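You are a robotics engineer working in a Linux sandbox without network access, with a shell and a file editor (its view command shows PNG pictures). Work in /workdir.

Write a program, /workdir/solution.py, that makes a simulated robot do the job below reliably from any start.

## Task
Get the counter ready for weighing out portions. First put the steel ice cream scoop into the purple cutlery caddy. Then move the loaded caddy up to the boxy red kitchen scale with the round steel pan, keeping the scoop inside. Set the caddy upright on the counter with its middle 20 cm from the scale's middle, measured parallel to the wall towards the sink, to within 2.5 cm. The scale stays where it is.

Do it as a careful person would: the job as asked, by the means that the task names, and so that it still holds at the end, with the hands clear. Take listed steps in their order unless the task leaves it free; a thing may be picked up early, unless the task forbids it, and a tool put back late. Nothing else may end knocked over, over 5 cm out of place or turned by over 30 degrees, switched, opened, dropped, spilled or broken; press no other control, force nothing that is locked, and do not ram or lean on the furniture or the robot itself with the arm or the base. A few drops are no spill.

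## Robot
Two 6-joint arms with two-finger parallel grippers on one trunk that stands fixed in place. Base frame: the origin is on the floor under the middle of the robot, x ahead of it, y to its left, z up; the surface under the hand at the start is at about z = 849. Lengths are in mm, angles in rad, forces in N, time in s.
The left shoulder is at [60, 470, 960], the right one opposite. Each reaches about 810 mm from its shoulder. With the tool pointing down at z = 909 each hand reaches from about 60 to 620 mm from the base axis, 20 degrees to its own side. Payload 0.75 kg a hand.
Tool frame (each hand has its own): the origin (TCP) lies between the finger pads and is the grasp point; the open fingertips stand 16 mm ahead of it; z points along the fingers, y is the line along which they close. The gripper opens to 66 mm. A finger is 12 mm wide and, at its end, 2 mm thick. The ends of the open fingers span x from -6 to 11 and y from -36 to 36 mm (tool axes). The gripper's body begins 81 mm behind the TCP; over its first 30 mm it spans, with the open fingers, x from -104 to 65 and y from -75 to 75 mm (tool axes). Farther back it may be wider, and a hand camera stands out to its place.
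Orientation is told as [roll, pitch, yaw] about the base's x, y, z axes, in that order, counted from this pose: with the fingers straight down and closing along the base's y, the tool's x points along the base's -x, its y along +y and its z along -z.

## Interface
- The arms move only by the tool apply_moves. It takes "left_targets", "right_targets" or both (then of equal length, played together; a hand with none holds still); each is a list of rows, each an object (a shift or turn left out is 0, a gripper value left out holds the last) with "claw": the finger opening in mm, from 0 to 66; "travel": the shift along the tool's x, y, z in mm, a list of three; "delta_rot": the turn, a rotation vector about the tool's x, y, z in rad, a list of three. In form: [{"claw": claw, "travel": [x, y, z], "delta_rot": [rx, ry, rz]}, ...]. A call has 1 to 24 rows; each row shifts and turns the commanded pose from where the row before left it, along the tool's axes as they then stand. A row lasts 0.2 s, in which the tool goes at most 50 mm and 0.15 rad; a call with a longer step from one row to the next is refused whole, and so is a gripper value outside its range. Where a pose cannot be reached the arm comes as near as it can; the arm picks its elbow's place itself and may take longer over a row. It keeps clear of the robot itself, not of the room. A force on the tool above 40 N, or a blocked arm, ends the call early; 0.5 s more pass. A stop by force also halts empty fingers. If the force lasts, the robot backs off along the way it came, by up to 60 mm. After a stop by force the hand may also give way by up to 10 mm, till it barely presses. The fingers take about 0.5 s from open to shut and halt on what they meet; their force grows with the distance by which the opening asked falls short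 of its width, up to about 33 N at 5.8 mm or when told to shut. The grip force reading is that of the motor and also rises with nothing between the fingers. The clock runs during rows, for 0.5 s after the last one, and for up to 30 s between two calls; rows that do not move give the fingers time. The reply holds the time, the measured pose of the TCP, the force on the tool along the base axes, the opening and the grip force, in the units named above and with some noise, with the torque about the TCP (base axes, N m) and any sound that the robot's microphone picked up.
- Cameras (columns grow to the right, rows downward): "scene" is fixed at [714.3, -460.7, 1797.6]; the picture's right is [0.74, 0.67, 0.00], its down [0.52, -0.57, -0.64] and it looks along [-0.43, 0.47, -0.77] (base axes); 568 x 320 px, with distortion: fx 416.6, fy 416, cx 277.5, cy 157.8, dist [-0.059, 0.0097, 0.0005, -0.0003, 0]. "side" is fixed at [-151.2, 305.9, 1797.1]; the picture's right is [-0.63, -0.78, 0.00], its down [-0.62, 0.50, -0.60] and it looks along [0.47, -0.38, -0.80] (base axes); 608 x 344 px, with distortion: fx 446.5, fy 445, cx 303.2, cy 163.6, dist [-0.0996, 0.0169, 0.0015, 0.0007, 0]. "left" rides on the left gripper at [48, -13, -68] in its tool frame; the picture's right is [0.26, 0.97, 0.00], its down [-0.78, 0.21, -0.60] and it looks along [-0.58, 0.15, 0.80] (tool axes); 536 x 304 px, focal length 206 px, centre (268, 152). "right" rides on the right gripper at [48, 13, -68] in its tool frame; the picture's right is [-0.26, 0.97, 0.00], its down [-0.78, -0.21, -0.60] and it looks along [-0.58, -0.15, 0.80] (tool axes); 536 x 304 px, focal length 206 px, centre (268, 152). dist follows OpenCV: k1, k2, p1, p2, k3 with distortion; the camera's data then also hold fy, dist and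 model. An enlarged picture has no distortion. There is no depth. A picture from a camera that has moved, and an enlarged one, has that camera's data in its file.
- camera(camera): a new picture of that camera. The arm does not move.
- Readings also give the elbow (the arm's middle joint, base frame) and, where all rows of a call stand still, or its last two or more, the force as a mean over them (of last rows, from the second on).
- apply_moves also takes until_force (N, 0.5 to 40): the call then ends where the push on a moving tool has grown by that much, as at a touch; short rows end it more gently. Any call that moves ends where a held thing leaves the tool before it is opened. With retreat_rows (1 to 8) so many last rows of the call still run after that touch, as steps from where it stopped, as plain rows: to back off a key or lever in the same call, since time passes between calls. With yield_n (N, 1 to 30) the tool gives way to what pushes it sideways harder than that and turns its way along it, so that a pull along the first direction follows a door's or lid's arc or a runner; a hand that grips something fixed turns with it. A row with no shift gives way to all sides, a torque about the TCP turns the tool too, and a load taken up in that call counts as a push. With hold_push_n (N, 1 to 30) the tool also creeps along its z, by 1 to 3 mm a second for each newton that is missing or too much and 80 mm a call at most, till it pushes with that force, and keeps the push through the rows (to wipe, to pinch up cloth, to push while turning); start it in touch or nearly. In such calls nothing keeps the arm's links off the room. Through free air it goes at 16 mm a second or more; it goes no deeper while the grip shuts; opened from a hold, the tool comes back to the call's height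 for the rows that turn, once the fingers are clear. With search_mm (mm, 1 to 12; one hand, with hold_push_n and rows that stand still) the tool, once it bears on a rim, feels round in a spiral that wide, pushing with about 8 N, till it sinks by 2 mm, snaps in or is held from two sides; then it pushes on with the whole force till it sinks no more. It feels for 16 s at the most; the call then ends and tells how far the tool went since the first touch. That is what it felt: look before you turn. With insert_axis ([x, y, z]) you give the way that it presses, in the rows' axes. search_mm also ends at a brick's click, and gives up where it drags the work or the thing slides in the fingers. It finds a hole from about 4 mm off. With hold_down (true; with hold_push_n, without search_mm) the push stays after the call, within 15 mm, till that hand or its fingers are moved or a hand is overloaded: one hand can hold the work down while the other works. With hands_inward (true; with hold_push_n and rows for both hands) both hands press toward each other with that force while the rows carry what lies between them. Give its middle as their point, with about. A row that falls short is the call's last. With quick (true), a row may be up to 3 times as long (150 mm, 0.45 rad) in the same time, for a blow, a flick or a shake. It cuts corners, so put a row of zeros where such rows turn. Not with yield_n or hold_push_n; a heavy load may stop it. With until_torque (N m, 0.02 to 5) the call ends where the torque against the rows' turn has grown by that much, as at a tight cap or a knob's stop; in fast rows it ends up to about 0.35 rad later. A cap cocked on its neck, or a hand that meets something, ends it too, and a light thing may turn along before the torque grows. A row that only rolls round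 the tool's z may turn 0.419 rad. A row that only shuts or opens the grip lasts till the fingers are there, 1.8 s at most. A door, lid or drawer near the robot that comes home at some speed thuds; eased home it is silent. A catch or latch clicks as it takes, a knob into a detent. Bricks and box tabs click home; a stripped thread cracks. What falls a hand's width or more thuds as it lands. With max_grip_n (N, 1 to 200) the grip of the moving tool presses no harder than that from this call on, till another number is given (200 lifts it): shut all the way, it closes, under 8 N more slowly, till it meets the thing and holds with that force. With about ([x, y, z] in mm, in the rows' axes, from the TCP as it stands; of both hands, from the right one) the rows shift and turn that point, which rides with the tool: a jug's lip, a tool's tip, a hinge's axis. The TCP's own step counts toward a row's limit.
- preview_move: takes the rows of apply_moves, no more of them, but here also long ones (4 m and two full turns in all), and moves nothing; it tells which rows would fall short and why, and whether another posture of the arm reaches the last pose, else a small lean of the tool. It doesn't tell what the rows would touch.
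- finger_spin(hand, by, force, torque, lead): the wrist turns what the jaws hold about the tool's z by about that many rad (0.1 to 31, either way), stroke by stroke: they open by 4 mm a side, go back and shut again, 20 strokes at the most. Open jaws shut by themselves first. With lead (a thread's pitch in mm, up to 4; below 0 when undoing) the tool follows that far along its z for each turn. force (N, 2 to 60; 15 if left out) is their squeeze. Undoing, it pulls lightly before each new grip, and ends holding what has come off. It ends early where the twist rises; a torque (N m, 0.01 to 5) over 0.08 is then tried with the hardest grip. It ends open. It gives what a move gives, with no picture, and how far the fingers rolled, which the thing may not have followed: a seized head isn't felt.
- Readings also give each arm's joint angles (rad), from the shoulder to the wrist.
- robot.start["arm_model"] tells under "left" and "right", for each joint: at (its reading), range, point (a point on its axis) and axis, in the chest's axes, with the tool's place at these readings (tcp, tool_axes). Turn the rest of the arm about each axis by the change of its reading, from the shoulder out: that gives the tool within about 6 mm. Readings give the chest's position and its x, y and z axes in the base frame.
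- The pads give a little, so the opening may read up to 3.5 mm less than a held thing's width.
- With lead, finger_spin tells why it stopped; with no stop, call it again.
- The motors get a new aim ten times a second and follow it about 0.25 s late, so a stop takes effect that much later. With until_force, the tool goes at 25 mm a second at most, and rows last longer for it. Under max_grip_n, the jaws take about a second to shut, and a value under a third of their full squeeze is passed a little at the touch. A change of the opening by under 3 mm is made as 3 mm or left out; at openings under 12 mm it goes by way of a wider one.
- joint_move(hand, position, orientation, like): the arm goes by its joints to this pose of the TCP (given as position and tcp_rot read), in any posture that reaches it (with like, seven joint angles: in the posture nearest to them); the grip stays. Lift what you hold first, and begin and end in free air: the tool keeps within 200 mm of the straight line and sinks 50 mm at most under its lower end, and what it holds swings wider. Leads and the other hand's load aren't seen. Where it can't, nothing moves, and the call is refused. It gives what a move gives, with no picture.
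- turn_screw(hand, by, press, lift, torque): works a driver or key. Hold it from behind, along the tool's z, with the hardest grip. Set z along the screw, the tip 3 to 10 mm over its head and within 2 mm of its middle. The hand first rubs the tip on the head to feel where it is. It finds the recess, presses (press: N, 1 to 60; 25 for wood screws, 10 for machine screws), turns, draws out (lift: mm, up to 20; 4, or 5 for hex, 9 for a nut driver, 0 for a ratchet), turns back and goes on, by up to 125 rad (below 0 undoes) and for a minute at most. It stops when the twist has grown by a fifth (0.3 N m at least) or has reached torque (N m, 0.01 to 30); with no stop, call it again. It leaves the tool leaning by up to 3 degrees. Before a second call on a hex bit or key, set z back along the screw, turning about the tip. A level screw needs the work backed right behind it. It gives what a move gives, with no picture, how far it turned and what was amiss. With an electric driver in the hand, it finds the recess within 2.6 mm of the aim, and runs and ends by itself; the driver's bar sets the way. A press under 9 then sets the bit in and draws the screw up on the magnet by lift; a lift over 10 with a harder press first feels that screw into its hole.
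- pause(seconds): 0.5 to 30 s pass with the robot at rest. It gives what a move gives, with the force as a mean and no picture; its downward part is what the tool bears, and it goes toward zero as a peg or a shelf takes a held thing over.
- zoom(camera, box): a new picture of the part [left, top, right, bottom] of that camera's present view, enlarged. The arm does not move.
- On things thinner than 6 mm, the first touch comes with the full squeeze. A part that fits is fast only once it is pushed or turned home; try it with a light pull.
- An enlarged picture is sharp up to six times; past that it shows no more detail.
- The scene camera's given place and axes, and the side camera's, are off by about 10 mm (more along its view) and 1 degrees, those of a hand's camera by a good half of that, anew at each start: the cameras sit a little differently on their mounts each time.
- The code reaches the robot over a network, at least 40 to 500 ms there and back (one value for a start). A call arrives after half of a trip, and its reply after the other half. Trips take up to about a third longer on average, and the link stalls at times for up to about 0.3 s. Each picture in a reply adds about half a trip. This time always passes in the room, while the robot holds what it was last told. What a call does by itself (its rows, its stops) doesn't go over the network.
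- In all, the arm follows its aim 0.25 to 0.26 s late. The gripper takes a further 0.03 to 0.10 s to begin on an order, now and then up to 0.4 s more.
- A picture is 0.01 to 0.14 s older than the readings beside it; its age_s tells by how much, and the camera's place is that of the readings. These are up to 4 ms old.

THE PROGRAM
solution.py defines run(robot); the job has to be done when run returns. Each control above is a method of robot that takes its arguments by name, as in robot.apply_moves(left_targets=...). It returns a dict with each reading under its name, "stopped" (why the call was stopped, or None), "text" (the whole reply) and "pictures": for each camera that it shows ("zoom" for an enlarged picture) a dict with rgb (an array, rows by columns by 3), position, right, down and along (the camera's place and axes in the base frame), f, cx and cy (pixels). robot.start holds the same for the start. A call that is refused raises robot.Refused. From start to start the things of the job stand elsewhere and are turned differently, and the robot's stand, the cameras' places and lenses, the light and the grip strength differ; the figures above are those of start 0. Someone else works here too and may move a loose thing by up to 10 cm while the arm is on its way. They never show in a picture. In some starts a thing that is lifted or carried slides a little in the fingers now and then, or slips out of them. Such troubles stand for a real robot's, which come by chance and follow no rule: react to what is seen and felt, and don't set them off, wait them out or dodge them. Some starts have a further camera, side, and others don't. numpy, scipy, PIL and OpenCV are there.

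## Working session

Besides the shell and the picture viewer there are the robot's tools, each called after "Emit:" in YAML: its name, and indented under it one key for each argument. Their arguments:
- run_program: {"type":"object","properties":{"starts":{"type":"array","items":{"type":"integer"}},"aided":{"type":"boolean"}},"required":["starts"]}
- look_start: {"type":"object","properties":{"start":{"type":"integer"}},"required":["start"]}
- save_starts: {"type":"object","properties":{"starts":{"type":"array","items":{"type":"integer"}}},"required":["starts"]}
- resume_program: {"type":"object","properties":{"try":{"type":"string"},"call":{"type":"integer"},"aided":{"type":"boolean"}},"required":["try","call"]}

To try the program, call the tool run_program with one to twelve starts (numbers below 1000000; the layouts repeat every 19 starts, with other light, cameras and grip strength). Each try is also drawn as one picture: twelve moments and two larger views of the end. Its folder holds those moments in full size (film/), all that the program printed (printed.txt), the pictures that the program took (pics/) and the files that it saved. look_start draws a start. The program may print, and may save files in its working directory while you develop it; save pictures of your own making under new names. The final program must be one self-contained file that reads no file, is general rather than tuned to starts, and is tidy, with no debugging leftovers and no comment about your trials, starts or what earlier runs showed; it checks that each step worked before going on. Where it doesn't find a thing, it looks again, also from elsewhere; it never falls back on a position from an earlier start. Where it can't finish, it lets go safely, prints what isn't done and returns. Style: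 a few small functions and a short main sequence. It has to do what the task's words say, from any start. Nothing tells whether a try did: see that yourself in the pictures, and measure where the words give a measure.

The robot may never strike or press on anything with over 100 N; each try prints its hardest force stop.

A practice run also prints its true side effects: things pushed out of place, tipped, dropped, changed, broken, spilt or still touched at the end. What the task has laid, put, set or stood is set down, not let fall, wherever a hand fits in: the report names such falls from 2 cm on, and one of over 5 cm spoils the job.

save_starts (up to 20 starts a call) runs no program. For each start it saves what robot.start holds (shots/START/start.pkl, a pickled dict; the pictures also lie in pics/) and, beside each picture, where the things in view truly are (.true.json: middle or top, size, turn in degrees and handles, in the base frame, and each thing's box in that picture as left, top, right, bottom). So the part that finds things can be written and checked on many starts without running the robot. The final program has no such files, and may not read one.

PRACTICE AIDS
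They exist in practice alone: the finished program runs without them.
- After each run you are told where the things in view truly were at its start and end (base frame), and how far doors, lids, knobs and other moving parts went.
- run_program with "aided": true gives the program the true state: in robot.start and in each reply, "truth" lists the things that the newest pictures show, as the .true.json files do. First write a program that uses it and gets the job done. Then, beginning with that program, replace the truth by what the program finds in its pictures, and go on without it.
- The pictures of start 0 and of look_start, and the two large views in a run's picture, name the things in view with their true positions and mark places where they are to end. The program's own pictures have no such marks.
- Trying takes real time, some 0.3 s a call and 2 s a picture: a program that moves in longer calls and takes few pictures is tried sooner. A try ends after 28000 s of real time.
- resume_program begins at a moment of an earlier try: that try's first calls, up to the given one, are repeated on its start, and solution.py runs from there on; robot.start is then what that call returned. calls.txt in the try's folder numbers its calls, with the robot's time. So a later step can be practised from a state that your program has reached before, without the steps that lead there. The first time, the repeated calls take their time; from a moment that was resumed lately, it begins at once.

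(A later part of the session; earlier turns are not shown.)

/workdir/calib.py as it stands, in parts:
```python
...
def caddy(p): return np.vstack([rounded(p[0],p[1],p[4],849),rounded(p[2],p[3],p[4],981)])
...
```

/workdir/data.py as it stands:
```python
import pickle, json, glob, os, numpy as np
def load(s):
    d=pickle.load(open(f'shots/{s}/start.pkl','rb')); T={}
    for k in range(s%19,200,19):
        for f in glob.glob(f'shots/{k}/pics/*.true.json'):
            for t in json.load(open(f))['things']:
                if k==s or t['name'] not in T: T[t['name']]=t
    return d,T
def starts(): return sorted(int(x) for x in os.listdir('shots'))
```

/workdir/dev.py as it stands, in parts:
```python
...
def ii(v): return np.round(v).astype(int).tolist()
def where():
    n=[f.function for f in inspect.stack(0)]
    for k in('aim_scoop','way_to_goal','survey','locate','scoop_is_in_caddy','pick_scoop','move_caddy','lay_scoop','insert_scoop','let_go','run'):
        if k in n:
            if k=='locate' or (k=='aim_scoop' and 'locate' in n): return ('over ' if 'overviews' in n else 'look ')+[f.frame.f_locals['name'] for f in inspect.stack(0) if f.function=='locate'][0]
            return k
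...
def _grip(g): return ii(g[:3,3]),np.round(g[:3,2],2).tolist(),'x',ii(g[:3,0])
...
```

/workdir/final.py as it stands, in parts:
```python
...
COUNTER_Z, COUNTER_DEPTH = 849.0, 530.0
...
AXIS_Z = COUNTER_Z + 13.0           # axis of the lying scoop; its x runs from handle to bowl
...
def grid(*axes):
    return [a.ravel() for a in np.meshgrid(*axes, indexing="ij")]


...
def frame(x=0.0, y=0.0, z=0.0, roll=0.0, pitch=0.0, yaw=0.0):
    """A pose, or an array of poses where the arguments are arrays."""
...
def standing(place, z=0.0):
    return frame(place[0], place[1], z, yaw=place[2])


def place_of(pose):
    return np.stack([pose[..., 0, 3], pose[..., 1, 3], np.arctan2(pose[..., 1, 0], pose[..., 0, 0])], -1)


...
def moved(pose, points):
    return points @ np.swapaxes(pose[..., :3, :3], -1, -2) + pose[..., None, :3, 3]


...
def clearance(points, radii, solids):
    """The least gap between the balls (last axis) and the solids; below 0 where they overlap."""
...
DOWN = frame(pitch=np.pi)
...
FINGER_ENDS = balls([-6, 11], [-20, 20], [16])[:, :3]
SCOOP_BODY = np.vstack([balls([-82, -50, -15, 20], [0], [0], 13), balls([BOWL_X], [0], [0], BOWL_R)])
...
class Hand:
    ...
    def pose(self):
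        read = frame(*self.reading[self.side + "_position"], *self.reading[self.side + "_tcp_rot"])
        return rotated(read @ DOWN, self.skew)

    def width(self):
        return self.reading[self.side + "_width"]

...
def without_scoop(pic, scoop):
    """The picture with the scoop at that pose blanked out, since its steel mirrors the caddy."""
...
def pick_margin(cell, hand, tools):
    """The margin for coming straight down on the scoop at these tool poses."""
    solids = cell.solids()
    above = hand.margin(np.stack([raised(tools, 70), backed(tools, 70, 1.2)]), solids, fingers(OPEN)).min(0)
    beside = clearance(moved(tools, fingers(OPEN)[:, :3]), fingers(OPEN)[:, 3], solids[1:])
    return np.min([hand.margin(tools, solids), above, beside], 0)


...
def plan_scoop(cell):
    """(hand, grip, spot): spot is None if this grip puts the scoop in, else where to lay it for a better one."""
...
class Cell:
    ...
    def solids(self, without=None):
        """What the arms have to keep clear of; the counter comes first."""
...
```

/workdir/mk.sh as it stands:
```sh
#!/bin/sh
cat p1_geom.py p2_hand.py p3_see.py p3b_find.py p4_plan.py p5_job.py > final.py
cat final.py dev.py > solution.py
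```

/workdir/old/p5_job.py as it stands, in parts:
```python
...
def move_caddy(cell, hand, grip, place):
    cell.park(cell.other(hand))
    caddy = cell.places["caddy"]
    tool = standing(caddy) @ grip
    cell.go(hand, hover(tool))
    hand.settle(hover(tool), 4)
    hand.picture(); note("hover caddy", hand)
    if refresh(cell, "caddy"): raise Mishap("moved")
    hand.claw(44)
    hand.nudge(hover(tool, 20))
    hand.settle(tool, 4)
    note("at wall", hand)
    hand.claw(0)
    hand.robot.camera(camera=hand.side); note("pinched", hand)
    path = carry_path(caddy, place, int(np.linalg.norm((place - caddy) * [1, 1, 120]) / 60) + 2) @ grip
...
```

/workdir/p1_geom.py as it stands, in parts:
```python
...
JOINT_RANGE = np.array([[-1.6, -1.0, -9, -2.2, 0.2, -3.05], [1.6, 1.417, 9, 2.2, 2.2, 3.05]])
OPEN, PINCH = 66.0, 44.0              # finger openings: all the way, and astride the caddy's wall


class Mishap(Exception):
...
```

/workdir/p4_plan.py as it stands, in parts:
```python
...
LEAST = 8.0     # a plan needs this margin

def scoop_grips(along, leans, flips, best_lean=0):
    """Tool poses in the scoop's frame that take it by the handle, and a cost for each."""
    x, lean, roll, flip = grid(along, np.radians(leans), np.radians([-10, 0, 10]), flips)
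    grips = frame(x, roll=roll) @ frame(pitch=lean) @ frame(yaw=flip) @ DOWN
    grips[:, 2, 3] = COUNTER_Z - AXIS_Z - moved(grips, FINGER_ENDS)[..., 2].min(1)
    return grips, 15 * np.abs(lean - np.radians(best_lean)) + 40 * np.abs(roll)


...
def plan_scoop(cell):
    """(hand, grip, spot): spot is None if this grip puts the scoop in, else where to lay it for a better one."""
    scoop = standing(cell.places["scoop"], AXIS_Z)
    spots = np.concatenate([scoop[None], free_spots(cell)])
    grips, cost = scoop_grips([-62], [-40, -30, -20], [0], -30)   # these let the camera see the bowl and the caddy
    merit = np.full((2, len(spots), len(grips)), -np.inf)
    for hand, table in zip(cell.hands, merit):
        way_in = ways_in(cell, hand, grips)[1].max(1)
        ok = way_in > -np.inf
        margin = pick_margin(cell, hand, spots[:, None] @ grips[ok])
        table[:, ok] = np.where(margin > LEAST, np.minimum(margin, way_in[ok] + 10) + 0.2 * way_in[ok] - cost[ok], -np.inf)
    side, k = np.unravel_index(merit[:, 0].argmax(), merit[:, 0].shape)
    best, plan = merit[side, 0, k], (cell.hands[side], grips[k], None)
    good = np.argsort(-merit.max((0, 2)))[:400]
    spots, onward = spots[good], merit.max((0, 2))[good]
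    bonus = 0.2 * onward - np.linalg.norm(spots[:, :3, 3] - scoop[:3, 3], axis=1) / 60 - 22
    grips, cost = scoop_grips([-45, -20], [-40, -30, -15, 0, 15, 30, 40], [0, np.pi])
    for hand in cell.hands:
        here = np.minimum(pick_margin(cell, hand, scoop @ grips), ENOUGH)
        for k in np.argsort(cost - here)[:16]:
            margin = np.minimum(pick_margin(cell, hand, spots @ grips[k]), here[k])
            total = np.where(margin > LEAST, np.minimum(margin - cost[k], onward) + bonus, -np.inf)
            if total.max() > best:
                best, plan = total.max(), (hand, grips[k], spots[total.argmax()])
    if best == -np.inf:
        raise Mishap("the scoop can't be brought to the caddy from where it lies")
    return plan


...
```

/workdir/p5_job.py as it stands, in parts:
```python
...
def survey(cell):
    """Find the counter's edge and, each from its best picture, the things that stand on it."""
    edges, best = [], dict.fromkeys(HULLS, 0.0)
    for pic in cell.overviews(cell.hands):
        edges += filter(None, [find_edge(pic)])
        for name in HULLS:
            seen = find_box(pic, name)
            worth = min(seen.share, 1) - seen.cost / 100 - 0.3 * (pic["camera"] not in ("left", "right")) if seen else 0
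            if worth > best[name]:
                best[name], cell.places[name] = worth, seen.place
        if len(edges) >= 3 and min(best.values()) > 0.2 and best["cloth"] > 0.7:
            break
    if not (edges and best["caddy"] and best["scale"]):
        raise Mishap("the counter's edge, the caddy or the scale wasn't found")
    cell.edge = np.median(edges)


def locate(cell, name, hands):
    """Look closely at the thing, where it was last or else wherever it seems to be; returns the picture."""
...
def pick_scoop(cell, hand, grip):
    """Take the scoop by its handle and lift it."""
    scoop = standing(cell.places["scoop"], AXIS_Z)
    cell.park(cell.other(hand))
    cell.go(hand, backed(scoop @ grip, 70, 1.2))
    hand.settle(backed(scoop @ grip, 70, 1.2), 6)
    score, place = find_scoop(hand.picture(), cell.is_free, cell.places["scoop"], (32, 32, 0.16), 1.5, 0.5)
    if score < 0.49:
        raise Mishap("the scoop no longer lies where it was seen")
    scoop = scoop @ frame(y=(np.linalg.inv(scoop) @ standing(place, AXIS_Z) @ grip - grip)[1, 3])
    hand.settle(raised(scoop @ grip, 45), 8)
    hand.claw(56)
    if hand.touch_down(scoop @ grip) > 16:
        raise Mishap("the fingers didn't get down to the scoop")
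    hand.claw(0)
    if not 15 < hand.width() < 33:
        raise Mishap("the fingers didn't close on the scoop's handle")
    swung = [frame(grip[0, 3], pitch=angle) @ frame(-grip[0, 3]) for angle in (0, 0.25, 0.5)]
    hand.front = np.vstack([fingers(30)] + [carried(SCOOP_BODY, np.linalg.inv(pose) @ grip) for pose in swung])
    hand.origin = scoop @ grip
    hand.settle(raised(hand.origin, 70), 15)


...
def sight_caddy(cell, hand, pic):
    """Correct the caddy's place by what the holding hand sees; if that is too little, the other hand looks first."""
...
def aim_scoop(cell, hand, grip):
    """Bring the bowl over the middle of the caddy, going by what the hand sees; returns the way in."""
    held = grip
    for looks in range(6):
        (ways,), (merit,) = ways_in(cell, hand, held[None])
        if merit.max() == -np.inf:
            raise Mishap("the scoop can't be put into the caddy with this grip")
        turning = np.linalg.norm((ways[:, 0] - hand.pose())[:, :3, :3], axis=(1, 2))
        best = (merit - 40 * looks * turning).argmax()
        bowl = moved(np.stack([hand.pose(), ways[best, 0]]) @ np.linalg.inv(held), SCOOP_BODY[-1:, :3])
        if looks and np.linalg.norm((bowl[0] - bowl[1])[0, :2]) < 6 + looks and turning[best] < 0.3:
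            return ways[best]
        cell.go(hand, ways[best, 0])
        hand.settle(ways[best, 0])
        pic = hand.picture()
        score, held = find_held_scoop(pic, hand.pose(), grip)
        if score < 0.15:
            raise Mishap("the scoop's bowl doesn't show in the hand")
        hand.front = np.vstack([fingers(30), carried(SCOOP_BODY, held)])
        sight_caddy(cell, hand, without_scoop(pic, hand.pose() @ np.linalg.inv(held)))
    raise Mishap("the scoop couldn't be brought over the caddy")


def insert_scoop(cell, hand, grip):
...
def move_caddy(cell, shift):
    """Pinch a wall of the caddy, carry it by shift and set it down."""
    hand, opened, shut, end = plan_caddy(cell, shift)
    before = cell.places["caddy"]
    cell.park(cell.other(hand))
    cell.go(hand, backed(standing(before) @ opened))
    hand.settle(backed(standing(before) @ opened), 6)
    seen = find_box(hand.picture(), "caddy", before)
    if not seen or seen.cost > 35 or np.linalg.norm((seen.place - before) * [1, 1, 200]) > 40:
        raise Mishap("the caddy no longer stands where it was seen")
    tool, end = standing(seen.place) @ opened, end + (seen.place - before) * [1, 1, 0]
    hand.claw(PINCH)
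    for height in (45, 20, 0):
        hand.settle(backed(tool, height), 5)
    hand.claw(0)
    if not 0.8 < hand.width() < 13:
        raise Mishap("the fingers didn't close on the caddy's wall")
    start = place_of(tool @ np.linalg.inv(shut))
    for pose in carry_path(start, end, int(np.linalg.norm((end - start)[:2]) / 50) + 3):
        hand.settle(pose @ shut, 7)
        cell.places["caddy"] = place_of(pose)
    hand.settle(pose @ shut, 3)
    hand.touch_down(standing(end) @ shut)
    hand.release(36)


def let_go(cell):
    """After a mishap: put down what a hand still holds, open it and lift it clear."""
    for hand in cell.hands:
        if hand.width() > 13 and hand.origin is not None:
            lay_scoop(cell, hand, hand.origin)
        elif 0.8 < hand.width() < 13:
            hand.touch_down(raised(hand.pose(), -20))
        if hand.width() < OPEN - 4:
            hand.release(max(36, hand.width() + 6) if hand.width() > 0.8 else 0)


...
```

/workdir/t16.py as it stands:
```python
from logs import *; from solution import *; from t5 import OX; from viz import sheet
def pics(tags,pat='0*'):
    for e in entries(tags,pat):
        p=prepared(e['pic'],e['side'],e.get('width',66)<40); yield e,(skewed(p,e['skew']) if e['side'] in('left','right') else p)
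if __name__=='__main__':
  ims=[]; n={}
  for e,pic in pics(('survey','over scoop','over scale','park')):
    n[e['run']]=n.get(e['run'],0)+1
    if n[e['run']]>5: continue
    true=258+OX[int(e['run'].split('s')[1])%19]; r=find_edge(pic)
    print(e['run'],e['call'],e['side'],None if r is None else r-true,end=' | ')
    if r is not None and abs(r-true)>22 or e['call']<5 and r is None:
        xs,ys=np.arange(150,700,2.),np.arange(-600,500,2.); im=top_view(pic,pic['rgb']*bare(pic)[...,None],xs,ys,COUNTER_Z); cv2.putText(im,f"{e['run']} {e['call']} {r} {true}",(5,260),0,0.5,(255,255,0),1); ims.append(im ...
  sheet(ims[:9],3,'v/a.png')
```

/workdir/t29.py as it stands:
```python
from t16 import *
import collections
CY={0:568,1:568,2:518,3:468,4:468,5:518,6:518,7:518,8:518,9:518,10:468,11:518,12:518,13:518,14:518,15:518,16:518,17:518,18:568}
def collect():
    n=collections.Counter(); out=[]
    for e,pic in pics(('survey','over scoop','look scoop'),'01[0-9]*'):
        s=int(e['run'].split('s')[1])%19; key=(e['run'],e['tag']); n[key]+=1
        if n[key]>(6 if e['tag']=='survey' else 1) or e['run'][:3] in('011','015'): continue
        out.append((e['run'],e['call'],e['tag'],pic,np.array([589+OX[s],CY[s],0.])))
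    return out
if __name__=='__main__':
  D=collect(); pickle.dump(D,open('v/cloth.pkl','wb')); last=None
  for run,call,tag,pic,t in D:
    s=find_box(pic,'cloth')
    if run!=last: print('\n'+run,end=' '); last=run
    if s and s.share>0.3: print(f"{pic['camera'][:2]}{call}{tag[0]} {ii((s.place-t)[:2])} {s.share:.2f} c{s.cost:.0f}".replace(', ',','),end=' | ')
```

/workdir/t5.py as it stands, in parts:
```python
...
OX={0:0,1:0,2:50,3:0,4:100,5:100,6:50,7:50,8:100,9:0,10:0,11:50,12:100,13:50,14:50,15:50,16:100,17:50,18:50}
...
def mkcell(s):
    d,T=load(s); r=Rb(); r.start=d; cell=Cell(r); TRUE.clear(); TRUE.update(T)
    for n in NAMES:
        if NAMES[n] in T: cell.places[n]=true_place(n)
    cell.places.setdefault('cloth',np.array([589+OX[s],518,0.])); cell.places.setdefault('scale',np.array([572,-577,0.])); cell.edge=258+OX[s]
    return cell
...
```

View /workdir/start0/pics/000_scene.png

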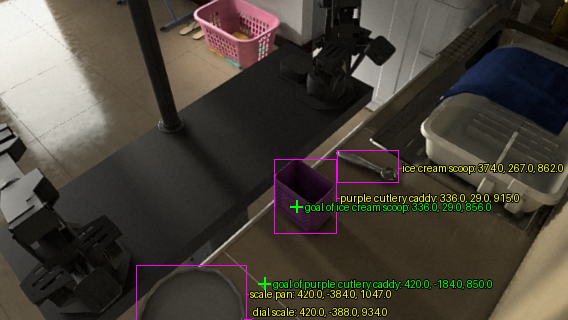

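```bash
cd /workdir && python - <<'E'
import re
s=open('p5_job.py').read()
s=s.replace("""    cell.edge = np.median(edges)
""","""    cell.edge = np.median(edges)
    if best["cloth"]:   # the drainer under it stands no farther back than against the wall
        cell.places["cloth"][0] = min(cell.places["cloth"][0], cell.edge + COUNTER_DEPTH - 195)
""")
open('p5_job.py','w').write(s)
E
./mk.sh; grep -h "survey edge" runs/01[346]*/log.txt | cut -c1-150
cat > t31.py <<'E'
from t5 import *
from t29 import CY
import pickle
rng=np.random.default_rng(5); cases=[]
for s in range(19):
    cell=mkcell(s); cell.places['cloth']=np.array([589+OX[s],CY[s],0.]); p0=cell.places['scoop'].copy()
    print(s,'scoop',ii(p0*[1,1,57.3]),'caddy',ii(cell.places['caddy']*[1,1,57.3]),'scale',ii(cell.places['scale'][:2]),'edge',cell.edge,'cloth',ii(cell.places['cloth'][:2]))
E
python t31.py
```

```text
7 survey edge 258.0 ('caddy',('e',[-9,3,0])) ('cloth',('e',[11,3,0])) ('scale',('e',[-6,10,0]))
7 survey edge 318.0 ('caddy',('e',[-5,20,0])) ('scale',('e',[-11,1,0])) ('cloth',('e',[54,14,-1]))
8 survey edge 362.0 ('caddy',('e',[-1,2,-1])) ('scale',('e',[-1,1,-4])) ('cloth',[704,525,1])
8 survey edge 310.0 ('caddy',('e',[3,-12,-2])) ('cloth',('e',[19,-1,0])) ('scale',('e',[-2,2,4]))
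7 survey edge 362.0 ('caddy',('e',[-13,-2,0])) ('scale',('e',[-10,3,1])) ('cloth',('e',[27,22,0]))
8 survey edge 250.0 ('caddy',('e',[-6,-1,1])) ('scale',('e',[-14,-6,0])) ('cloth',('e',[-2,-20,1]))
7 survey edge 298.0 ('scale',('e',[0,1,1])) ('caddy',('e',[-2,-6,0])) ('cloth',('e',[14,47,1]))
7 survey edge 314.0 ('caddy',('e',[-18,-11,-1])) ('scale',('e',[-12,-5,3])) ('cloth',('e',[3,-40,1]))
8 survey edge 320.0 ('caddy',('e',[11,10,0])) ('scale',('e',[8,13,0])) ('cloth',('e',[29,6,1]))
11 survey edge 360.0 ('caddy',('e',[-6,-9,1])) ('scale',[678,-540,-2]) ('cloth',('e',[19,16,-1]))
8 survey edge 316.0 ('caddy',('e',[10,10,0])) ('scale',('e',[3,6,-4])) ('cloth',('e',[47,-5,0]))
11 survey edge 310.0 ('caddy',('e',[-3,-5,0])) ('scale',('e',[7,-1,1])) ('cloth',('e',[10,3,0]))
11 survey edge 266.0 ('caddy',('e',[1,0,-1])) ('scale',('e',[8,19,1])) ('cloth',('e',[5,0,-1]))
8 survey edge 266.0 ('caddy',('e',[-19,5,-8])) ('scale',('e',[3,16,0])) ('cloth',('e',[10,20,1]))
8 survey edge 310.0 ('caddy',('e',[-1,-14,-9])) ('scale',('e',[-12,1,0])) ('cloth',('e',[-11,149,1]))
7 survey edge 266.0 ('cloth',('e',[2,0,1])) ('scale',('e',[5,14,1])) ('caddy',('e',[6,12,0]))
11 survey edge 370.0 ('caddy',('e',[-3,0,1])) ('scale',('e',[5,5,0])) ('cloth',('e',[40,12,-1]))
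8 survey edge 358.0 ('caddy',('e',[-12,-9,0])) ('scale',('e',[-12,-5,0])) ('cloth',('e',[20,8,0]))
7 survey edge 306.0 ('scale',('e',[-15,0,2])) ('caddy',('e',[-9,-2,0])) ('cloth',('e',[-4,12,0]))
7 survey edge 314.0 ('caddy',('e',[-5,2,0])) ('scale',('e',[-2,5,4])) ('cloth',('e',[11,-11,1]))
0 scoop [374, 267, 11] caddy [336, 29, 0] scale [420, -384] edge 258 cloth [589, 568]
1 scoop [494, 235, -148] caddy [525, -41, 0] scale [467, -425] edge 258 cloth [589, 568]
2 scoop [566, 213, -79] caddy [555, -14, 0] scale [572, -577] edge 308 cloth [639, 518]
3 scoop [307, 122, 117] caddy [556, -76, 0] scale [517, -414] edge 258 cloth [589, 468]
4 scoop [619, 123, 145] caddy [598, -142, 0] scale [542, -442] edge 358 cloth [689, 468]
5 scoop [481, 103, 134] caddy [533, -169, 0] scale [645, -337] edge 358 cloth [689, 518]
6 scoop [413, 169, 83] caddy [552, 62, 0] scale [471, -333] edge 308 cloth [639, 518]
7 scoop [481, 211, 112] caddy [428, -43, 0] scale [621, -339] edge 308 cloth [639, 518]
8 scoop [575, 197, -117] caddy [551, -187, 0] scale [572, -486] edge 358 cloth [689, 518]
9 scoop [399, 144, -11] caddy [309, -53, 0] scale [491, -520] edge 258 cloth [589, 518]
10 scoop [539, 79, -179] caddy [348, -92, 0] scale [536, -508] edge 258 cloth [589, 468]
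11 scoop [497, 236, -39] caddy [419, -120, 0] scale [639, -350] edge 308 cloth [639, 518]
12 scoop [552, 139, -43] caddy [432, -76, 0] scale [533, -511] edge 358 cloth [689, 518]
13 scoop [519, 23, 130] caddy [416, -155, 0] scale [558, -399] edge 308 cloth [639, 518]
14 scoop [516, 155, -30] caddy [487, -181, 0] scale [592, -329] edge 308 cloth [639, 518]
15 scoop [596, 120, 125] caddy [464, -151, 0] scale [455, -543] edge 308 cloth [639, 518]
16 scoop [474, 124, -164] caddy [457, -33, 0] scale [572, -577] edge 358 cloth [689, 518]
17 scoop [421, 21, -86] caddy [501, -160, 0] scale [424, -387] edge 308 cloth [639, 518]
18 scoop [451, 206, 113] caddy [453, -26, 0] scale [537, -309] edge 308 cloth [639, 568]
```

```bash
cd /workdir && cat > t31.py <<'E'
from t5 import *
from t29 import CY
import pickle
rng=np.random.default_rng(int(sys.argv[1])); cases=[]; tot=0
for s in range(19):
    cell=mkcell(s); cell.places['cloth']=np.array([589+OX[s],CY[s],0.]); p0=cell.places['scoop'].copy()
    for k in range(10):
        a=rng.uniform(0,6.283); p=p0+np.r_[rng.uniform(50,100)*np.array([np.cos(a),np.sin(a)]),rng.normal()*.15]
        body=moved(standing(p,AXIS_Z),SCOOP_BODY[:,:3])
        if clearance(body,SCOOP_BODY[:,3],cell.solids()[1:])<10 or body[:,0].min()<cell.edge+15: continue
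        cell.places['scoop']=p; tot+=1
        try: plan_scoop(cell)
        except Mishap: cases.append((s,p))
pickle.dump(cases,open(f'v/bad{sys.argv[1]}.pkl','wb')); print(len(cases),tot)
E
(python t31.py 1 & python t31.py 2; wait); grep -h -E "scoop 0|PRINT|plan" runs/016_start23/log.txt | head -30
```

```text
20 147
22 156
22 over scoop left scoop 0.75 ('e',[9,-5,-1])
25 look scoop left scoop 0.71 ('e',[17,-11,-1])
25 PRINT Trying again: the scoop can't be brought to the caddy from where it lies
35 look scoop left scoop 0.67 ('e',[21,-13,-1])
35 PRINT Trying again: the scoop can't be brought to the caddy from where it lies
45 look scoop left scoop 0.68 ('e',[21,-11,-1])
45 PRINT Trying again: the scoop can't be brought to the caddy from where it lies
55 look scoop left scoop 0.72 ('e',[17,-7,-1])
plan left [-20,0,6] [-0.64,0,-0.77] x [1,0,-1] [[500,0.5],[115.6,0.9]]
61 pick_scoop left scoop 0.77 ('e',[20,-20,-4])
70 PRINT Trying again: the fingers didn't close on the scoop's handle
86 look scoop left scoop 0.75 ('e',[2,-8,-2])
plan left [-20,0,6] [-0.64,0,-0.77] x [1,0,-1] [[470,0.5],[87.3,0.9]]
90 pick_scoop left scoop 0.76 ('e',[6,-14,1])
121 look scoop left scoop 0.78 ('e',[-4,-4,0])
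plan right [-62,0,6] [0.5,0,-0.87] x [-1,0,0] None
126 look scoop right scoop 0.69 ('e',[14,-4,0])
plan right [-62,0,6] [0.64,0,-0.77] x [-1,0,-1] None
131 pick_scoop right scoop 0.58 ('e',[18,-9,0])
plan right [-66,0,957] [0,0.17,-0.98] x [0,-1,0]  [-56,-100,0]
231 PRINT Done.
```

```bash
cd /workdir && cat > t32.py <<'E'
from t5 import *
from t29 import CY
import pickle
cases=pickle.load(open('v/bad1.pkl','rb'))+pickle.load(open('v/bad2.pkl','rb'))
def grips2(along,leans,rolls,flips=(0,np.pi)):
    x, lean, roll, flip = grid(along, np.radians(leans), np.radians(rolls), flips)
    grips = frame(x, roll=roll) @ frame(pitch=lean) @ frame(yaw=flip) @ DOWN
    grips[:, 2, 3] = COUNTER_Z - AXIS_Z - moved(grips, FINGER_ENDS)[..., 2].min(1)
    return grips,np.c_[x,np.degrees(lean),np.degrees(roll),flip]
for s,p in cases:
    cell=mkcell(s); cell.places['cloth']=np.array([589+OX[s],CY[s],0.]); cell.places['scoop']=p
    out=[]
    for al,le,ro in (([-45,-20],[-40,-30,-15,0,15,30,40],[-10,0,10]),([-62,-45,-20,5,25],[-50,-40,-30,-15,0,15,30,40,50],[-10,0,10]),([-62,-45,-20,5,25],[-50,-40,-30,-15,0,15,30,40,50],[-20,-10,0,10,20])):
        g,par=grips2(al,le,ro); r=[]
        m=np.array([pick_margin(cell,h,standing(p,AXIS_Z)@g) for h in cell.hands]); i,k=np.unravel_index(m.argmax(),m.shape)
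        out.append(f"{'lr'[i]} {m.max():.0f} {ii(par[k])}")
    print(s,ii(p*[1,1,57.3]),*out,sep=' | ')
E
python t32.py
```

```text
2 | [648, 217, -87] | l -10 [-20, -15, 10, 0] | l -7 [-62, 0, 10, 0] | l 16 [5, -15, 20, 0]
4 | [665, 50, 124] | l -37 [-20, 40, -10, 0] | l 25 [25, 50, -10, 3] | l 25 [25, 50, -10, 3]
4 | [638, 184, 138] | l -0 [-45, 30, -10, 0] | l 9 [-62, 40, -10, 3] | l 21 [-62, 40, -20, 3]
4 | [633, 35, 143] | l -22 [-20, 40, 0, 0] | l 25 [25, 50, -10, 3] | l 25 [25, 50, -10, 3]
4 | [633, 60, 143] | l -9 [-20, 40, 0, 3] | l 35 [25, 40, 0, 3] | l 35 [25, 40, 0, 3]
6 | [460, 104, 76] | r -9 [-45, -40, -10, 0] | l 5 [25, 30, -10, 3] | l 5 [25, 30, -20, 3]
8 | [570, 115, -130] | l -5 [-45, 40, 10, 0] | l -5 [-62, 40, 10, 0] | l 25 [5, 15, 20, 0]
8 | [645, 212, -114] | l -27 [-45, 15, 10, 0] | l -26 [-62, 30, 10, 0] | l 7 [5, 0, 20, 0]
8 | [628, 227, -121] | l 3 [-45, 40, 10, 0] | l 3 [-62, 50, 10, 0] | l 32 [25, 15, 20, 0]
8 | [665, 209, -112] | l -46 [-20, 0, 10, 0] | l -46 [25, -15, 10, 3] | l -12 [-20, 0, 20, 0]
10 | [607, 80, -167] | l 4 [-20, 40, 10, 0] | l 29 [25, 40, 10, 0] | l 39 [5, 40, 20, 3]
11 | [586, 257, -42] | l -4 [-20, 0, 10, 0] | l 13 [5, 0, 10, 0] | l 24 [5, 0, 20, 0]
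13 | [599, 3, 132] | l -14 [-20, 40, -10, 0] | l 29 [25, 40, -10, 3] | l 32 [25, 40, -20, 3]
13 | [577, 14, 138] | l 6 [-20, 40, 0, 3] | l 40 [25, 40, 10, 3] | l 40 [25, 40, 10, 3]
13 | [605, 18, 120] | l -9 [-20, 40, -10, 0] | l 32 [25, 40, -10, 0] | l 39 [25, 40, -20, 3]
15 | [654, 121, 118] | l 4 [-20, 40, -10, 0] | l 28 [25, 40, -10, 3] | l 39 [25, 40, -20, 3]
15 | [603, 35, 131] | l 4 [-20, 40, -10, 0] | l 40 [25, 40, -10, 3] | l 40 [25, 40, -10, 3]
15 | [618, 60, 125] | l 7 [-20, 40, -10, 0] | l 40 [25, 40, -10, 3] | l 40 [25, 40, -10, 3]
15 | [627, 31, 126] | l -17 [-20, 40, -10, 0] | l 25 [25, 50, 10, 3] | l 32 [25, 40, -20, 3]
15 | [641, 89, 125] | l 3 [-20, 40, -10, 0] | l 40 [25, 40, -10, 3] | l 40 [25, 40, -10, 3]
16 | [484, 74, -160] | l 4 [-45, 0, 10, 3] | l 5 [-62, 15, 10, 0] | l 25 [-45, 0, 20, 0]
16 | [474, 70, -162] | l 4 [-45, 0, 10, 0] | l 4 [-45, 0, 10, 0] | l 25 [-62, 0, 20, 0]
2 | [657, 224, -88] | l -12 [-20, -40, 0, 3] | l -12 [25, -50, 0, 0] | l 8 [5, -15, 20, 0]
2 | [646, 174, -80] | l 2 [-45, -15, 10, 0] | l 2 [-45, -15, 10, 0] | l 18 [25, -30, 20, 0]
4 | [616, 204, 145] | l -3 [-45, 30, -10, 3] | l 7 [-62, 30, -10, 3] | l 18 [-45, 30, -20, 3]
4 | [698, 110, 157] | l -33 [-20, 40, 10, 0] | l 25 [25, 50, -10, 3] | l 25 [25, 50, -10, 3]
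4 | [710, 149, 151] | l -27 [-20, 40, -10, 0] | l 9 [25, 40, -10, 3] | l 22 [5, 50, -20, 3]
4 | [689, 77, 138] | l -41 [-20, 40, -10, 0] | l 25 [25, 50, 0, 3] | l 25 [25, 50, 0, 3]
4 | [615, 196, 148] | l 7 [-45, 30, -10, 3] | l 7 [-45, 30, -10, 3] | l 22 [-45, 30, -20, 3]
4 | [692, 189, 137] | l -16 [-45, 40, -10, 3] | l -12 [-62, 50, -10, 3] | l 2 [-62, 50, -20, 3]
6 | [454, 131, 93] | l -1 [-20, 30, -10, 3] | l 39 [25, 30, -10, 0] | l 39 [25, 30, -10, 0]
8 | [607, 132, -120] | l -31 [-20, 0, 10, 0] | l -31 [25, -15, 10, 3] | l 3 [-20, 0, 20, 0]
8 | [635, 220, -124] | l -3 [-20, 40, 10, 0] | l -2 [-45, 50, 10, 0] | l 26 [25, 15, 20, 0]
8 | [641, 206, -121] | l -18 [-45, 40, 10, 0] | l -18 [-62, 40, 10, 0] | l 12 [25, 15, 20, 0]
10 | [624, 53, -180] | l -12 [-20, 40, 10, 0] | l 25 [25, 50, 10, 3] | l 38 [25, 40, 20, 3]
10 | [577, -9, -183] | r -10 [-20, 40, -10, 0] | l 9 [25, 40, 10, 3] | l 26 [25, 40, 20, 3]
11 | [570, 261, -33] | l -6 [-45, 15, 10, 0] | l 7 [5, 0, 10, 0] | l 22 [5, 0, 20, 0]
11 | [538, 279, -35] | l -11 [-20, 15, 10, 0] | l 1 [25, 0, 10, 0] | l 15 [25, 0, 20, 0]
15 | [640, 49, 117] | l -20 [-20, 40, -10, 0] | l 25 [25, 50, -10, 3] | l 32 [25, 40, -20, 0]
15 | [676, 143, 120] | l -4 [-20, 40, -10, 0] | l 15 [5, 40, -10, 3] | l 31 [5, 40, -20, 3]
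15 | [643, 84, 130] | l 1 [-20, 40, -10, 0] | l 40 [25, 40, -10, 3] | l 40 [25, 40, -10, 3]
15 | [670, 87, 121] | l -24 [-20, 40, -10, 0] | l 25 [25, 50, -10, 3] | l 28 [25, 40, -20, 0]
```

```bash
cd /workdir && python - <<'E'
s=open('p4_plan.py').read()
s=s.replace('''def scoop_grips(along, leans, flips, best_lean=0):
    """Tool poses in the scoop's frame that take it by the handle, and a cost for each."""
    x, lean, roll, flip = grid(along, np.radians(leans), np.radians([-10, 0, 10]), flips)
''','''def scoop_grips(along, leans, rolls, flips, best_lean=0):
    """Tool poses in the scoop's frame that take it by the handle, and a cost for each."""
    x, lean, roll, flip = grid(along, np.radians(leans), np.radians(rolls), flips)
''')
s=s.replace('''    return grips, 15 * np.abs(lean - np.radians(best_lean)) + 40 * np.abs(roll)
''','''    cost = 15 * np.abs(lean - np.radians(best_lean)) + 230 * roll ** 2
    return grips, cost + 0.5 * np.maximum(x + 20, 0) + 80 * np.maximum(np.abs(lean) - 0.7, 0)
''')
s=s.replace("scoop_grips([-62], [-40, -30, -20], [0], -30)","scoop_grips([-62], [-40, -30, -20], [-10, 0, 10], [0], -30)")
s=s.replace("scoop_grips([-45, -20], [-40, -30, -15, 0, 15, 30, 40], [0, np.pi])","scoop_grips([-62, -45, -20, 0, 15], [-50, -40, -30, -15, 0, 15, 30, 40, 50], [-18, -10, 0, 10, 18], [0, np.pi])")
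s=s.replace("for k in np.argsort(cost - here)[:16]:","for k in np.argsort(np.where(here > LEAST, cost - here, np.inf))[:24]:")
open('p4_plan.py','w').write(s)
E
./mk.sh; cat > t33.py <<'E'
from t5 import *
from t29 import CY
import pickle
cases=pickle.load(open(f'v/bad{sys.argv[1]}.pkl','rb'))
for s,p in cases:
    cell=mkcell(s); cell.places['cloth']=np.array([589+OX[s],CY[s],0.]); cell.places['scoop']=p; t=time.time()
    try:
        h,g,spot=plan_scoop(cell); out=[h.side[0],*_grip(g),spot is not None and ii(place_of(spot)*[1,1,57.3]),round(time.time()-t,1)]
    except Mishap: out=['FAIL']
    print(s,ii(p*[1,1,57.3]),*out)
E
python t33.py 1 > v/o1.txt & python t33.py 2 > v/o2.txt; wait; cat v/o1.txt v/o2.txt
```

```text
2 [657, 224, -88] FAILTraceback (most recent call last):
  File "/workdir/t33.py", line 8, in <module>
    h,g,spot=plan_scoop(cell); out=[h.side[0],*_grip(g),spot is not None and ii(place_of(spot)*[1,1,57.3]),round(time.time()-t,1)]
                                               ^^^^^
NameError: name '_grip' is not defined. Did you mean: 'grid'?
Traceback (most recent call last):
  File "/workdir/t33.py", line 8, in <module>
    h,g,spot=plan_scoop(cell); out=[h.side[0],*_grip(g),spot is not None and ii(place_of(spot)*[1,1,57.3]),round(time.time()-t,1)]
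                                               ^^^^^
NameError: name '_grip' is not defined. Did you mean: 'grid'?
```

```bash
cd /workdir && sed -i 's/^import pickle/import pickle\nfrom solution import _grip/' t33.py; python t33.py 1 > v/o1.txt & (cd /workdir; sleep 1; python t33.py 2 > v/o2.txt); wait; cd /workdir; cat v/o1.txt v/o2.txt | sed 's/, /,/g'
```

```text
2 [648,217,-87] l [-45,0,8] [0.0,0.31,-0.95] x [-1,0,0] [558,226,0] 1.5
4 [665,50,124] l [15,0,9] [-0.77,-0.11,-0.63] x [1,0,-1] [458,8,60] 1.0
4 [638,184,138] l [-62,0,10] [-0.64,-0.13,-0.75] x [1,0,-1] [518,98,60] 1.0
4 [633,35,143] l [0,0,6] [-0.77,0.0,-0.64] x [1,0,-1] [458,38,60] 1.0
4 [633,60,143] l [15,0,6] [-0.64,0.0,-0.77] x [1,0,-1] [458,68,60] 0.9
6 [460,104,76] FAIL
8 [570,115,-130] l [-20,0,9] [-0.26,0.3,-0.92] x [-1,0,0] [428,143,80] 1.0
8 [645,212,-114] FAIL
8 [628,227,-121] l [-20,0,9] [-0.26,0.3,-0.92] x [-1,0,0] [428,143,80] 1.0
8 [665,209,-112] FAIL
10 [607,80,-167] l [-20,0,9] [-0.64,0.24,-0.73] x [-1,0,1] [388,88,-140] 1.6
11 [586,257,-42] l [0,0,6] [0.0,0.17,-0.98] x [-1,0,0] [528,240,0] 1.4
13 [599,3,132] l [15,0,3] [-0.64,0.0,-0.77] x [-1,0,1] [378,145,80] 1.3
13 [577,14,138] l [15,0,6] [-0.64,0.0,-0.77] x [1,0,-1] [378,145,80] 1.3
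13 [605,18,120] l [15,0,6] [-0.64,-0.13,-0.75] x [-1,0,1] [438,115,40] 1.3
15 [654,121,118] l [15,0,10] [-0.64,-0.13,-0.75] x [1,0,-1] [438,89,40] 1.5
15 [603,35,131] l [15,0,3] [-0.64,0.0,-0.77] x [-1,0,1] [378,149,80] 1.5
15 [618,60,125] l [15,0,10] [-0.64,-0.13,-0.75] x [1,0,-1] [378,149,80] 1.4
15 [627,31,126] l [0,0,6] [-0.77,0.0,-0.64] x [1,0,-1] [378,149,80] 1.5
15 [641,89,125] l [15,0,10] [-0.64,-0.13,-0.75] x [1,0,-1] [438,89,40] 1.4
16 [484,74,-160] l [-45,0,8] [0.0,0.31,-0.95] x [-1,0,0] [488,147,-60] 1.3
16 [474,70,-162] l [-62,0,8] [0.0,0.31,-0.95] x [-1,0,0] [488,117,-40] 1.3
2 [657,224,-88] FAIL
2 [646,174,-80] l [-45,0,11] [0.26,0.3,-0.92] x [-1,0,0] [618,166,-20] 1.5
4 [616,204,145] l [-45,0,12] [-0.5,-0.27,-0.82] x [1,0,0] [518,98,40] 0.9
4 [698,110,157] l [15,0,6] [-0.77,0.0,-0.64] x [1,0,-1] [428,98,80] 0.9
4 [710,149,151] l [0,0,9] [-0.77,-0.11,-0.63] x [1,0,-1] [458,128,80] 1.0
4 [689,77,138] l [15,0,6] [-0.77,0.0,-0.64] x [1,0,-1] [458,38,60] 1.0
4 [615,196,148] l [-45,0,12] [-0.5,-0.27,-0.82] x [1,0,0] [518,98,40] 1.0
4 [692,189,137] FAIL
6 [454,131,93] l [15,0,7] [-0.5,-0.15,-0.85] x [-1,0,0] [378,182,80] 1.2
8 [607,132,-120] FAIL
8 [635,220,-124] l [-20,0,9] [-0.26,0.3,-0.92] x [-1,0,0] [428,143,80] 1.1
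8 [641,206,-121] FAIL
10 [624,53,-180] l [15,0,6] [-0.64,0.13,-0.75] x [-1,0,1] [508,-32,100] 1.6
10 [577,-9,-183] l [15,0,12] [-0.64,0.24,-0.73] x [1,0,-1] [388,88,-140] 1.6
11 [570,261,-33] l [15,0,6] [0.0,0.17,-0.98] x [-1,0,0] [528,240,0] 1.3
11 [538,279,-35] FAIL
15 [640,49,117] l [0,0,9] [-0.77,-0.11,-0.63] x [1,0,-1] [438,89,40] 1.5
15 [676,143,120] l [0,0,10] [-0.64,-0.13,-0.75] x [1,0,-1] [468,119,40] 1.6
15 [643,84,130] l [15,0,10] [-0.64,-0.13,-0.75] x [1,0,-1] [438,89,40] 1.4
15 [670,87,121] l [15,0,9] [-0.77,-0.11,-0.63] x [1,0,-1] [378,149,80] 1.4
```

```bash
cd /workdir && python - <<'E'
s=open('p4_plan.py').read()
s=s.replace('''    cost = 15 * np.abs(lean - np.radians(best_lean)) + 230 * roll ** 2
    return grips, cost + 0.5 * np.maximum(x + 20, 0) + 80 * np.maximum(np.abs(lean) - 0.7, 0)
''','''    return grips, 15 * np.abs(lean - np.radians(best_lean)) + 80 * np.maximum(np.abs(lean) - 0.7, 0) + 230 * roll ** 2
''')
s=s.replace('''[-18, -10, 0, 10, 18], [0, np.pi])
''','''[-18, -10, 0, 10, 18], [0, np.pi])
    cost += np.interp(grips[:, 0, 3], [-62, -45, -20, 15], [15, 0, 0, 18])
''')
open('p4_plan.py','w').write(s)
s=open('p5_job.py').read()
s=s.replace("if not 15 < hand.width() < 33:","if not THIN < hand.width() < 33:").replace("0.8 < hand.width() < 13","EMPTY < hand.width() < THIN").replace("hand.width() > 13 and","hand.width() > THIN and").replace("hand.width() > 0.8 else","hand.width() > EMPTY else")
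open('p5_job.py','w').write(s)
s=open('p1_geom.py').read()
s=s.replace("""astride the caddy's wall
""","""astride the caddy's wall
EMPTY, THIN = 0.8, 12.0               # shut fingers read between these on that wall, and more on the scoop
""")
open('p1_geom.py','w').write(s)
E
./mk.sh; grep -h -E "aim_scoop|PRINT" runs/016_start20/log.txt runs/014_start16/log.txt | cut -c1-150
```

```text
27 PRINT Trying again: the scoop no longer lies where it was seen
53 PRINT Trying again: stopped in row 3 (left hand): the held thing left the tool; the commanded pose is now the measured one
132 aim_scoop left held 0.71 swing 2 ('bowl-caddy',[21,-15])
132 aim_scoop left caddy (('e',[-13,3,-4]),'sh0.87 c16')
137 aim_scoop left held 0.73 swing 2 ('bowl-caddy',[-5,2])
137 aim_scoop left caddy (('e',[-1,0,-4]),'sh0.88 c9')
145 aim_scoop left held 0.68 swing 2 ('bowl-caddy',[5,0])
145 aim_scoop left caddy (('e',[-18,0,-3]),'sh0.89 c14')
153 aim_scoop left held 0.70 swing 2 ('bowl-caddy',[-14,-1])
153 aim_scoop left caddy (('e',[0,1,-4]),'sh0.81 c10')
160 aim_scoop left held 0.73 swing 2 ('bowl-caddy',[7,1])
160 aim_scoop left caddy (('e',[-16,0,-3]),'sh0.91 c13')
166 aim_scoop left held 0.72 swing 2 ('bowl-caddy',[-10,-1])
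166 aim_scoop left caddy (('e',[0,0,-5]),'sh0.83 c11')
166 PRINT Trying again: the scoop couldn't be brought over the caddy
205 PRINT Trying again: stopped in row 7 (left hand): the held thing left the tool; the commanded pose is now the measured one
243 aim_scoop left held 0.55 swing 3 ('bowl-caddy',[26,-12])
243 aim_scoop left caddy (('e',[1,3,-2]),'sh0.88 c8')
249 aim_scoop left held 0.58 swing 3 ('bowl-caddy',[11,2])
249 aim_scoop left caddy (('e',[-15,2,1]),'sh0.88 c14')
257 aim_scoop left held 0.59 swing 3 ('bowl-caddy',[-6,2])
257 aim_scoop left caddy (('e',[0,5,-1]),'sh0.67 c9')
263 aim_scoop left held 0.61 swing -4 ('bowl-caddy',[-3,5])
263 aim_scoop left caddy (('e',[0,2,-1]),'sh0.70 c10')
271 aim_scoop left held 0.57 swing -8 ('bowl-caddy',[-6,1])
271 aim_scoop left caddy (('e',[-5,3,-1]),'sh0.75 c5')
348 PRINT Done.
42 PRINT Trying again: stopped in row 6 (left hand): the held thing left the tool; the commanded pose is now the measured one
68 PRINT Trying again: stopped in row 6 (left hand): the held thing left the tool; the commanded pose is now the measured one
98 PRINT Trying again: stopped in row 6 (left hand): the held thing left the tool; the commanded pose is now the measured one
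125 PRINT Trying again: stopped in row 5 (left hand): the held thing left the tool; the commanded pose is now the measured one
152 PRINT Trying again: stopped in row 6 (left hand): the held thing left the tool; the commanded pose is now the measured one
222 PRINT Trying again: stopped in row 6 (left hand): the held thing left the tool; the commanded pose is now the measured one
259 aim_scoop left held 0.60 swing 2 ('bowl-caddy',[12,-2])
259 aim_scoop left caddy (('e',[-25,-10,0]),'sh0.61 c15')
265 aim_scoop left held 0.62 swing 2 ('bowl-caddy',[-13,2])
265 aim_scoop left caddy (('e',[-9,-10,-1]),'sh0.47 c11')
271 aim_scoop left held 0.63 swing 2 ('bowl-caddy',[6,5])
271 aim_scoop left caddy (('e',[-22,-10,2]),'sh0.58 c10')
277 aim_scoop left held 0.63 swing 2 ('bowl-caddy',[-12,1])
277 aim_scoop left caddy (('e',[-8,-10,-1]),'sh0.47 c10')
285 aim_scoop left held 0.71 swing -2 ('bowl-caddy',[-1,2])
285 aim_scoop left caddy (('e',[-9,-11,-1]),'sh0.55 c11')
361 PRINT Done.
```

```bash
cd /workdir && python - <<'E'
s=open('p5_job.py').read()
old=s[s.index("        bowl = moved(np.stack([hand.pose(), ways[best, 0]])"):s.index("            return ways[best]")]
new='''        caddy = cell.places["caddy"]
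        poses = np.linalg.inv(standing(caddy)) @ np.stack([hand.pose(), ways[best, 0]]) @ np.linalg.inv(held)
        (now,), (wanted,) = moved(poses, SCOOP_BODY[-1:, :3])
        if looks and np.linalg.norm((now - wanted) * [0.6, 1, 0]) < 6 + looks and turning[best] < 0.3:
'''
s=s.replace(old,new)
s=s.replace('''        sight_caddy(cell, hand, without_scoop(pic, hand.pose() @ np.linalg.inv(held)))
''','''        sight_caddy(cell, hand, without_scoop(pic, hand.pose() @ np.linalg.inv(held)))
        if looks > 1:   # the joints' play makes full corrections overshoot
            cell.places["caddy"][:2] = (cell.places["caddy"][:2] + caddy[:2]) / 2
''')
open('p5_job.py','w').write(s)
E
./mk.sh; sed -n '/^def aim_scoop/,/^def insert/p' p5_job.py
```

```text
def aim_scoop(cell, hand, grip):
    """Bring the bowl over the middle of the caddy, going by what the hand sees; returns the way in."""
    held = grip
    for looks in range(6):
        (ways,), (merit,) = ways_in(cell, hand, held[None])
        if merit.max() == -np.inf:
            raise Mishap("the scoop can't be put into the caddy with this grip")
        turning = np.linalg.norm((ways[:, 0] - hand.pose())[:, :3, :3], axis=(1, 2))
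        best = (merit - 40 * looks * turning).argmax()
        caddy = cell.places["caddy"]
        poses = np.linalg.inv(standing(caddy)) @ np.stack([hand.pose(), ways[best, 0]]) @ np.linalg.inv(held)
        (now,), (wanted,) = moved(poses, SCOOP_BODY[-1:, :3])
        if looks and np.linalg.norm((now - wanted) * [0.6, 1, 0]) < 6 + looks and turning[best] < 0.3:
            return ways[best]
        cell.go(hand, ways[best, 0])
        hand.settle(ways[best, 0])
        pic = hand.picture()
        score, held = find_held_scoop(pic, hand.pose(), grip)
        if score < 0.15:
            raise Mishap("the scoop's bowl doesn't show in the hand")
        hand.front = np.vstack([fingers(30), carried(SCOOP_BODY, held)])
        sight_caddy(cell, hand, without_scoop(pic, hand.pose() @ np.linalg.inv(held)))
        if looks > 1:   # the joints' play makes full corrections overshoot
            cell.places["caddy"][:2] = (cell.places["caddy"][:2] + caddy[:2]) / 2
    raise Mishap("the scoop couldn't be brought over the caddy")


def insert_scoop(cell, hand, grip):
```

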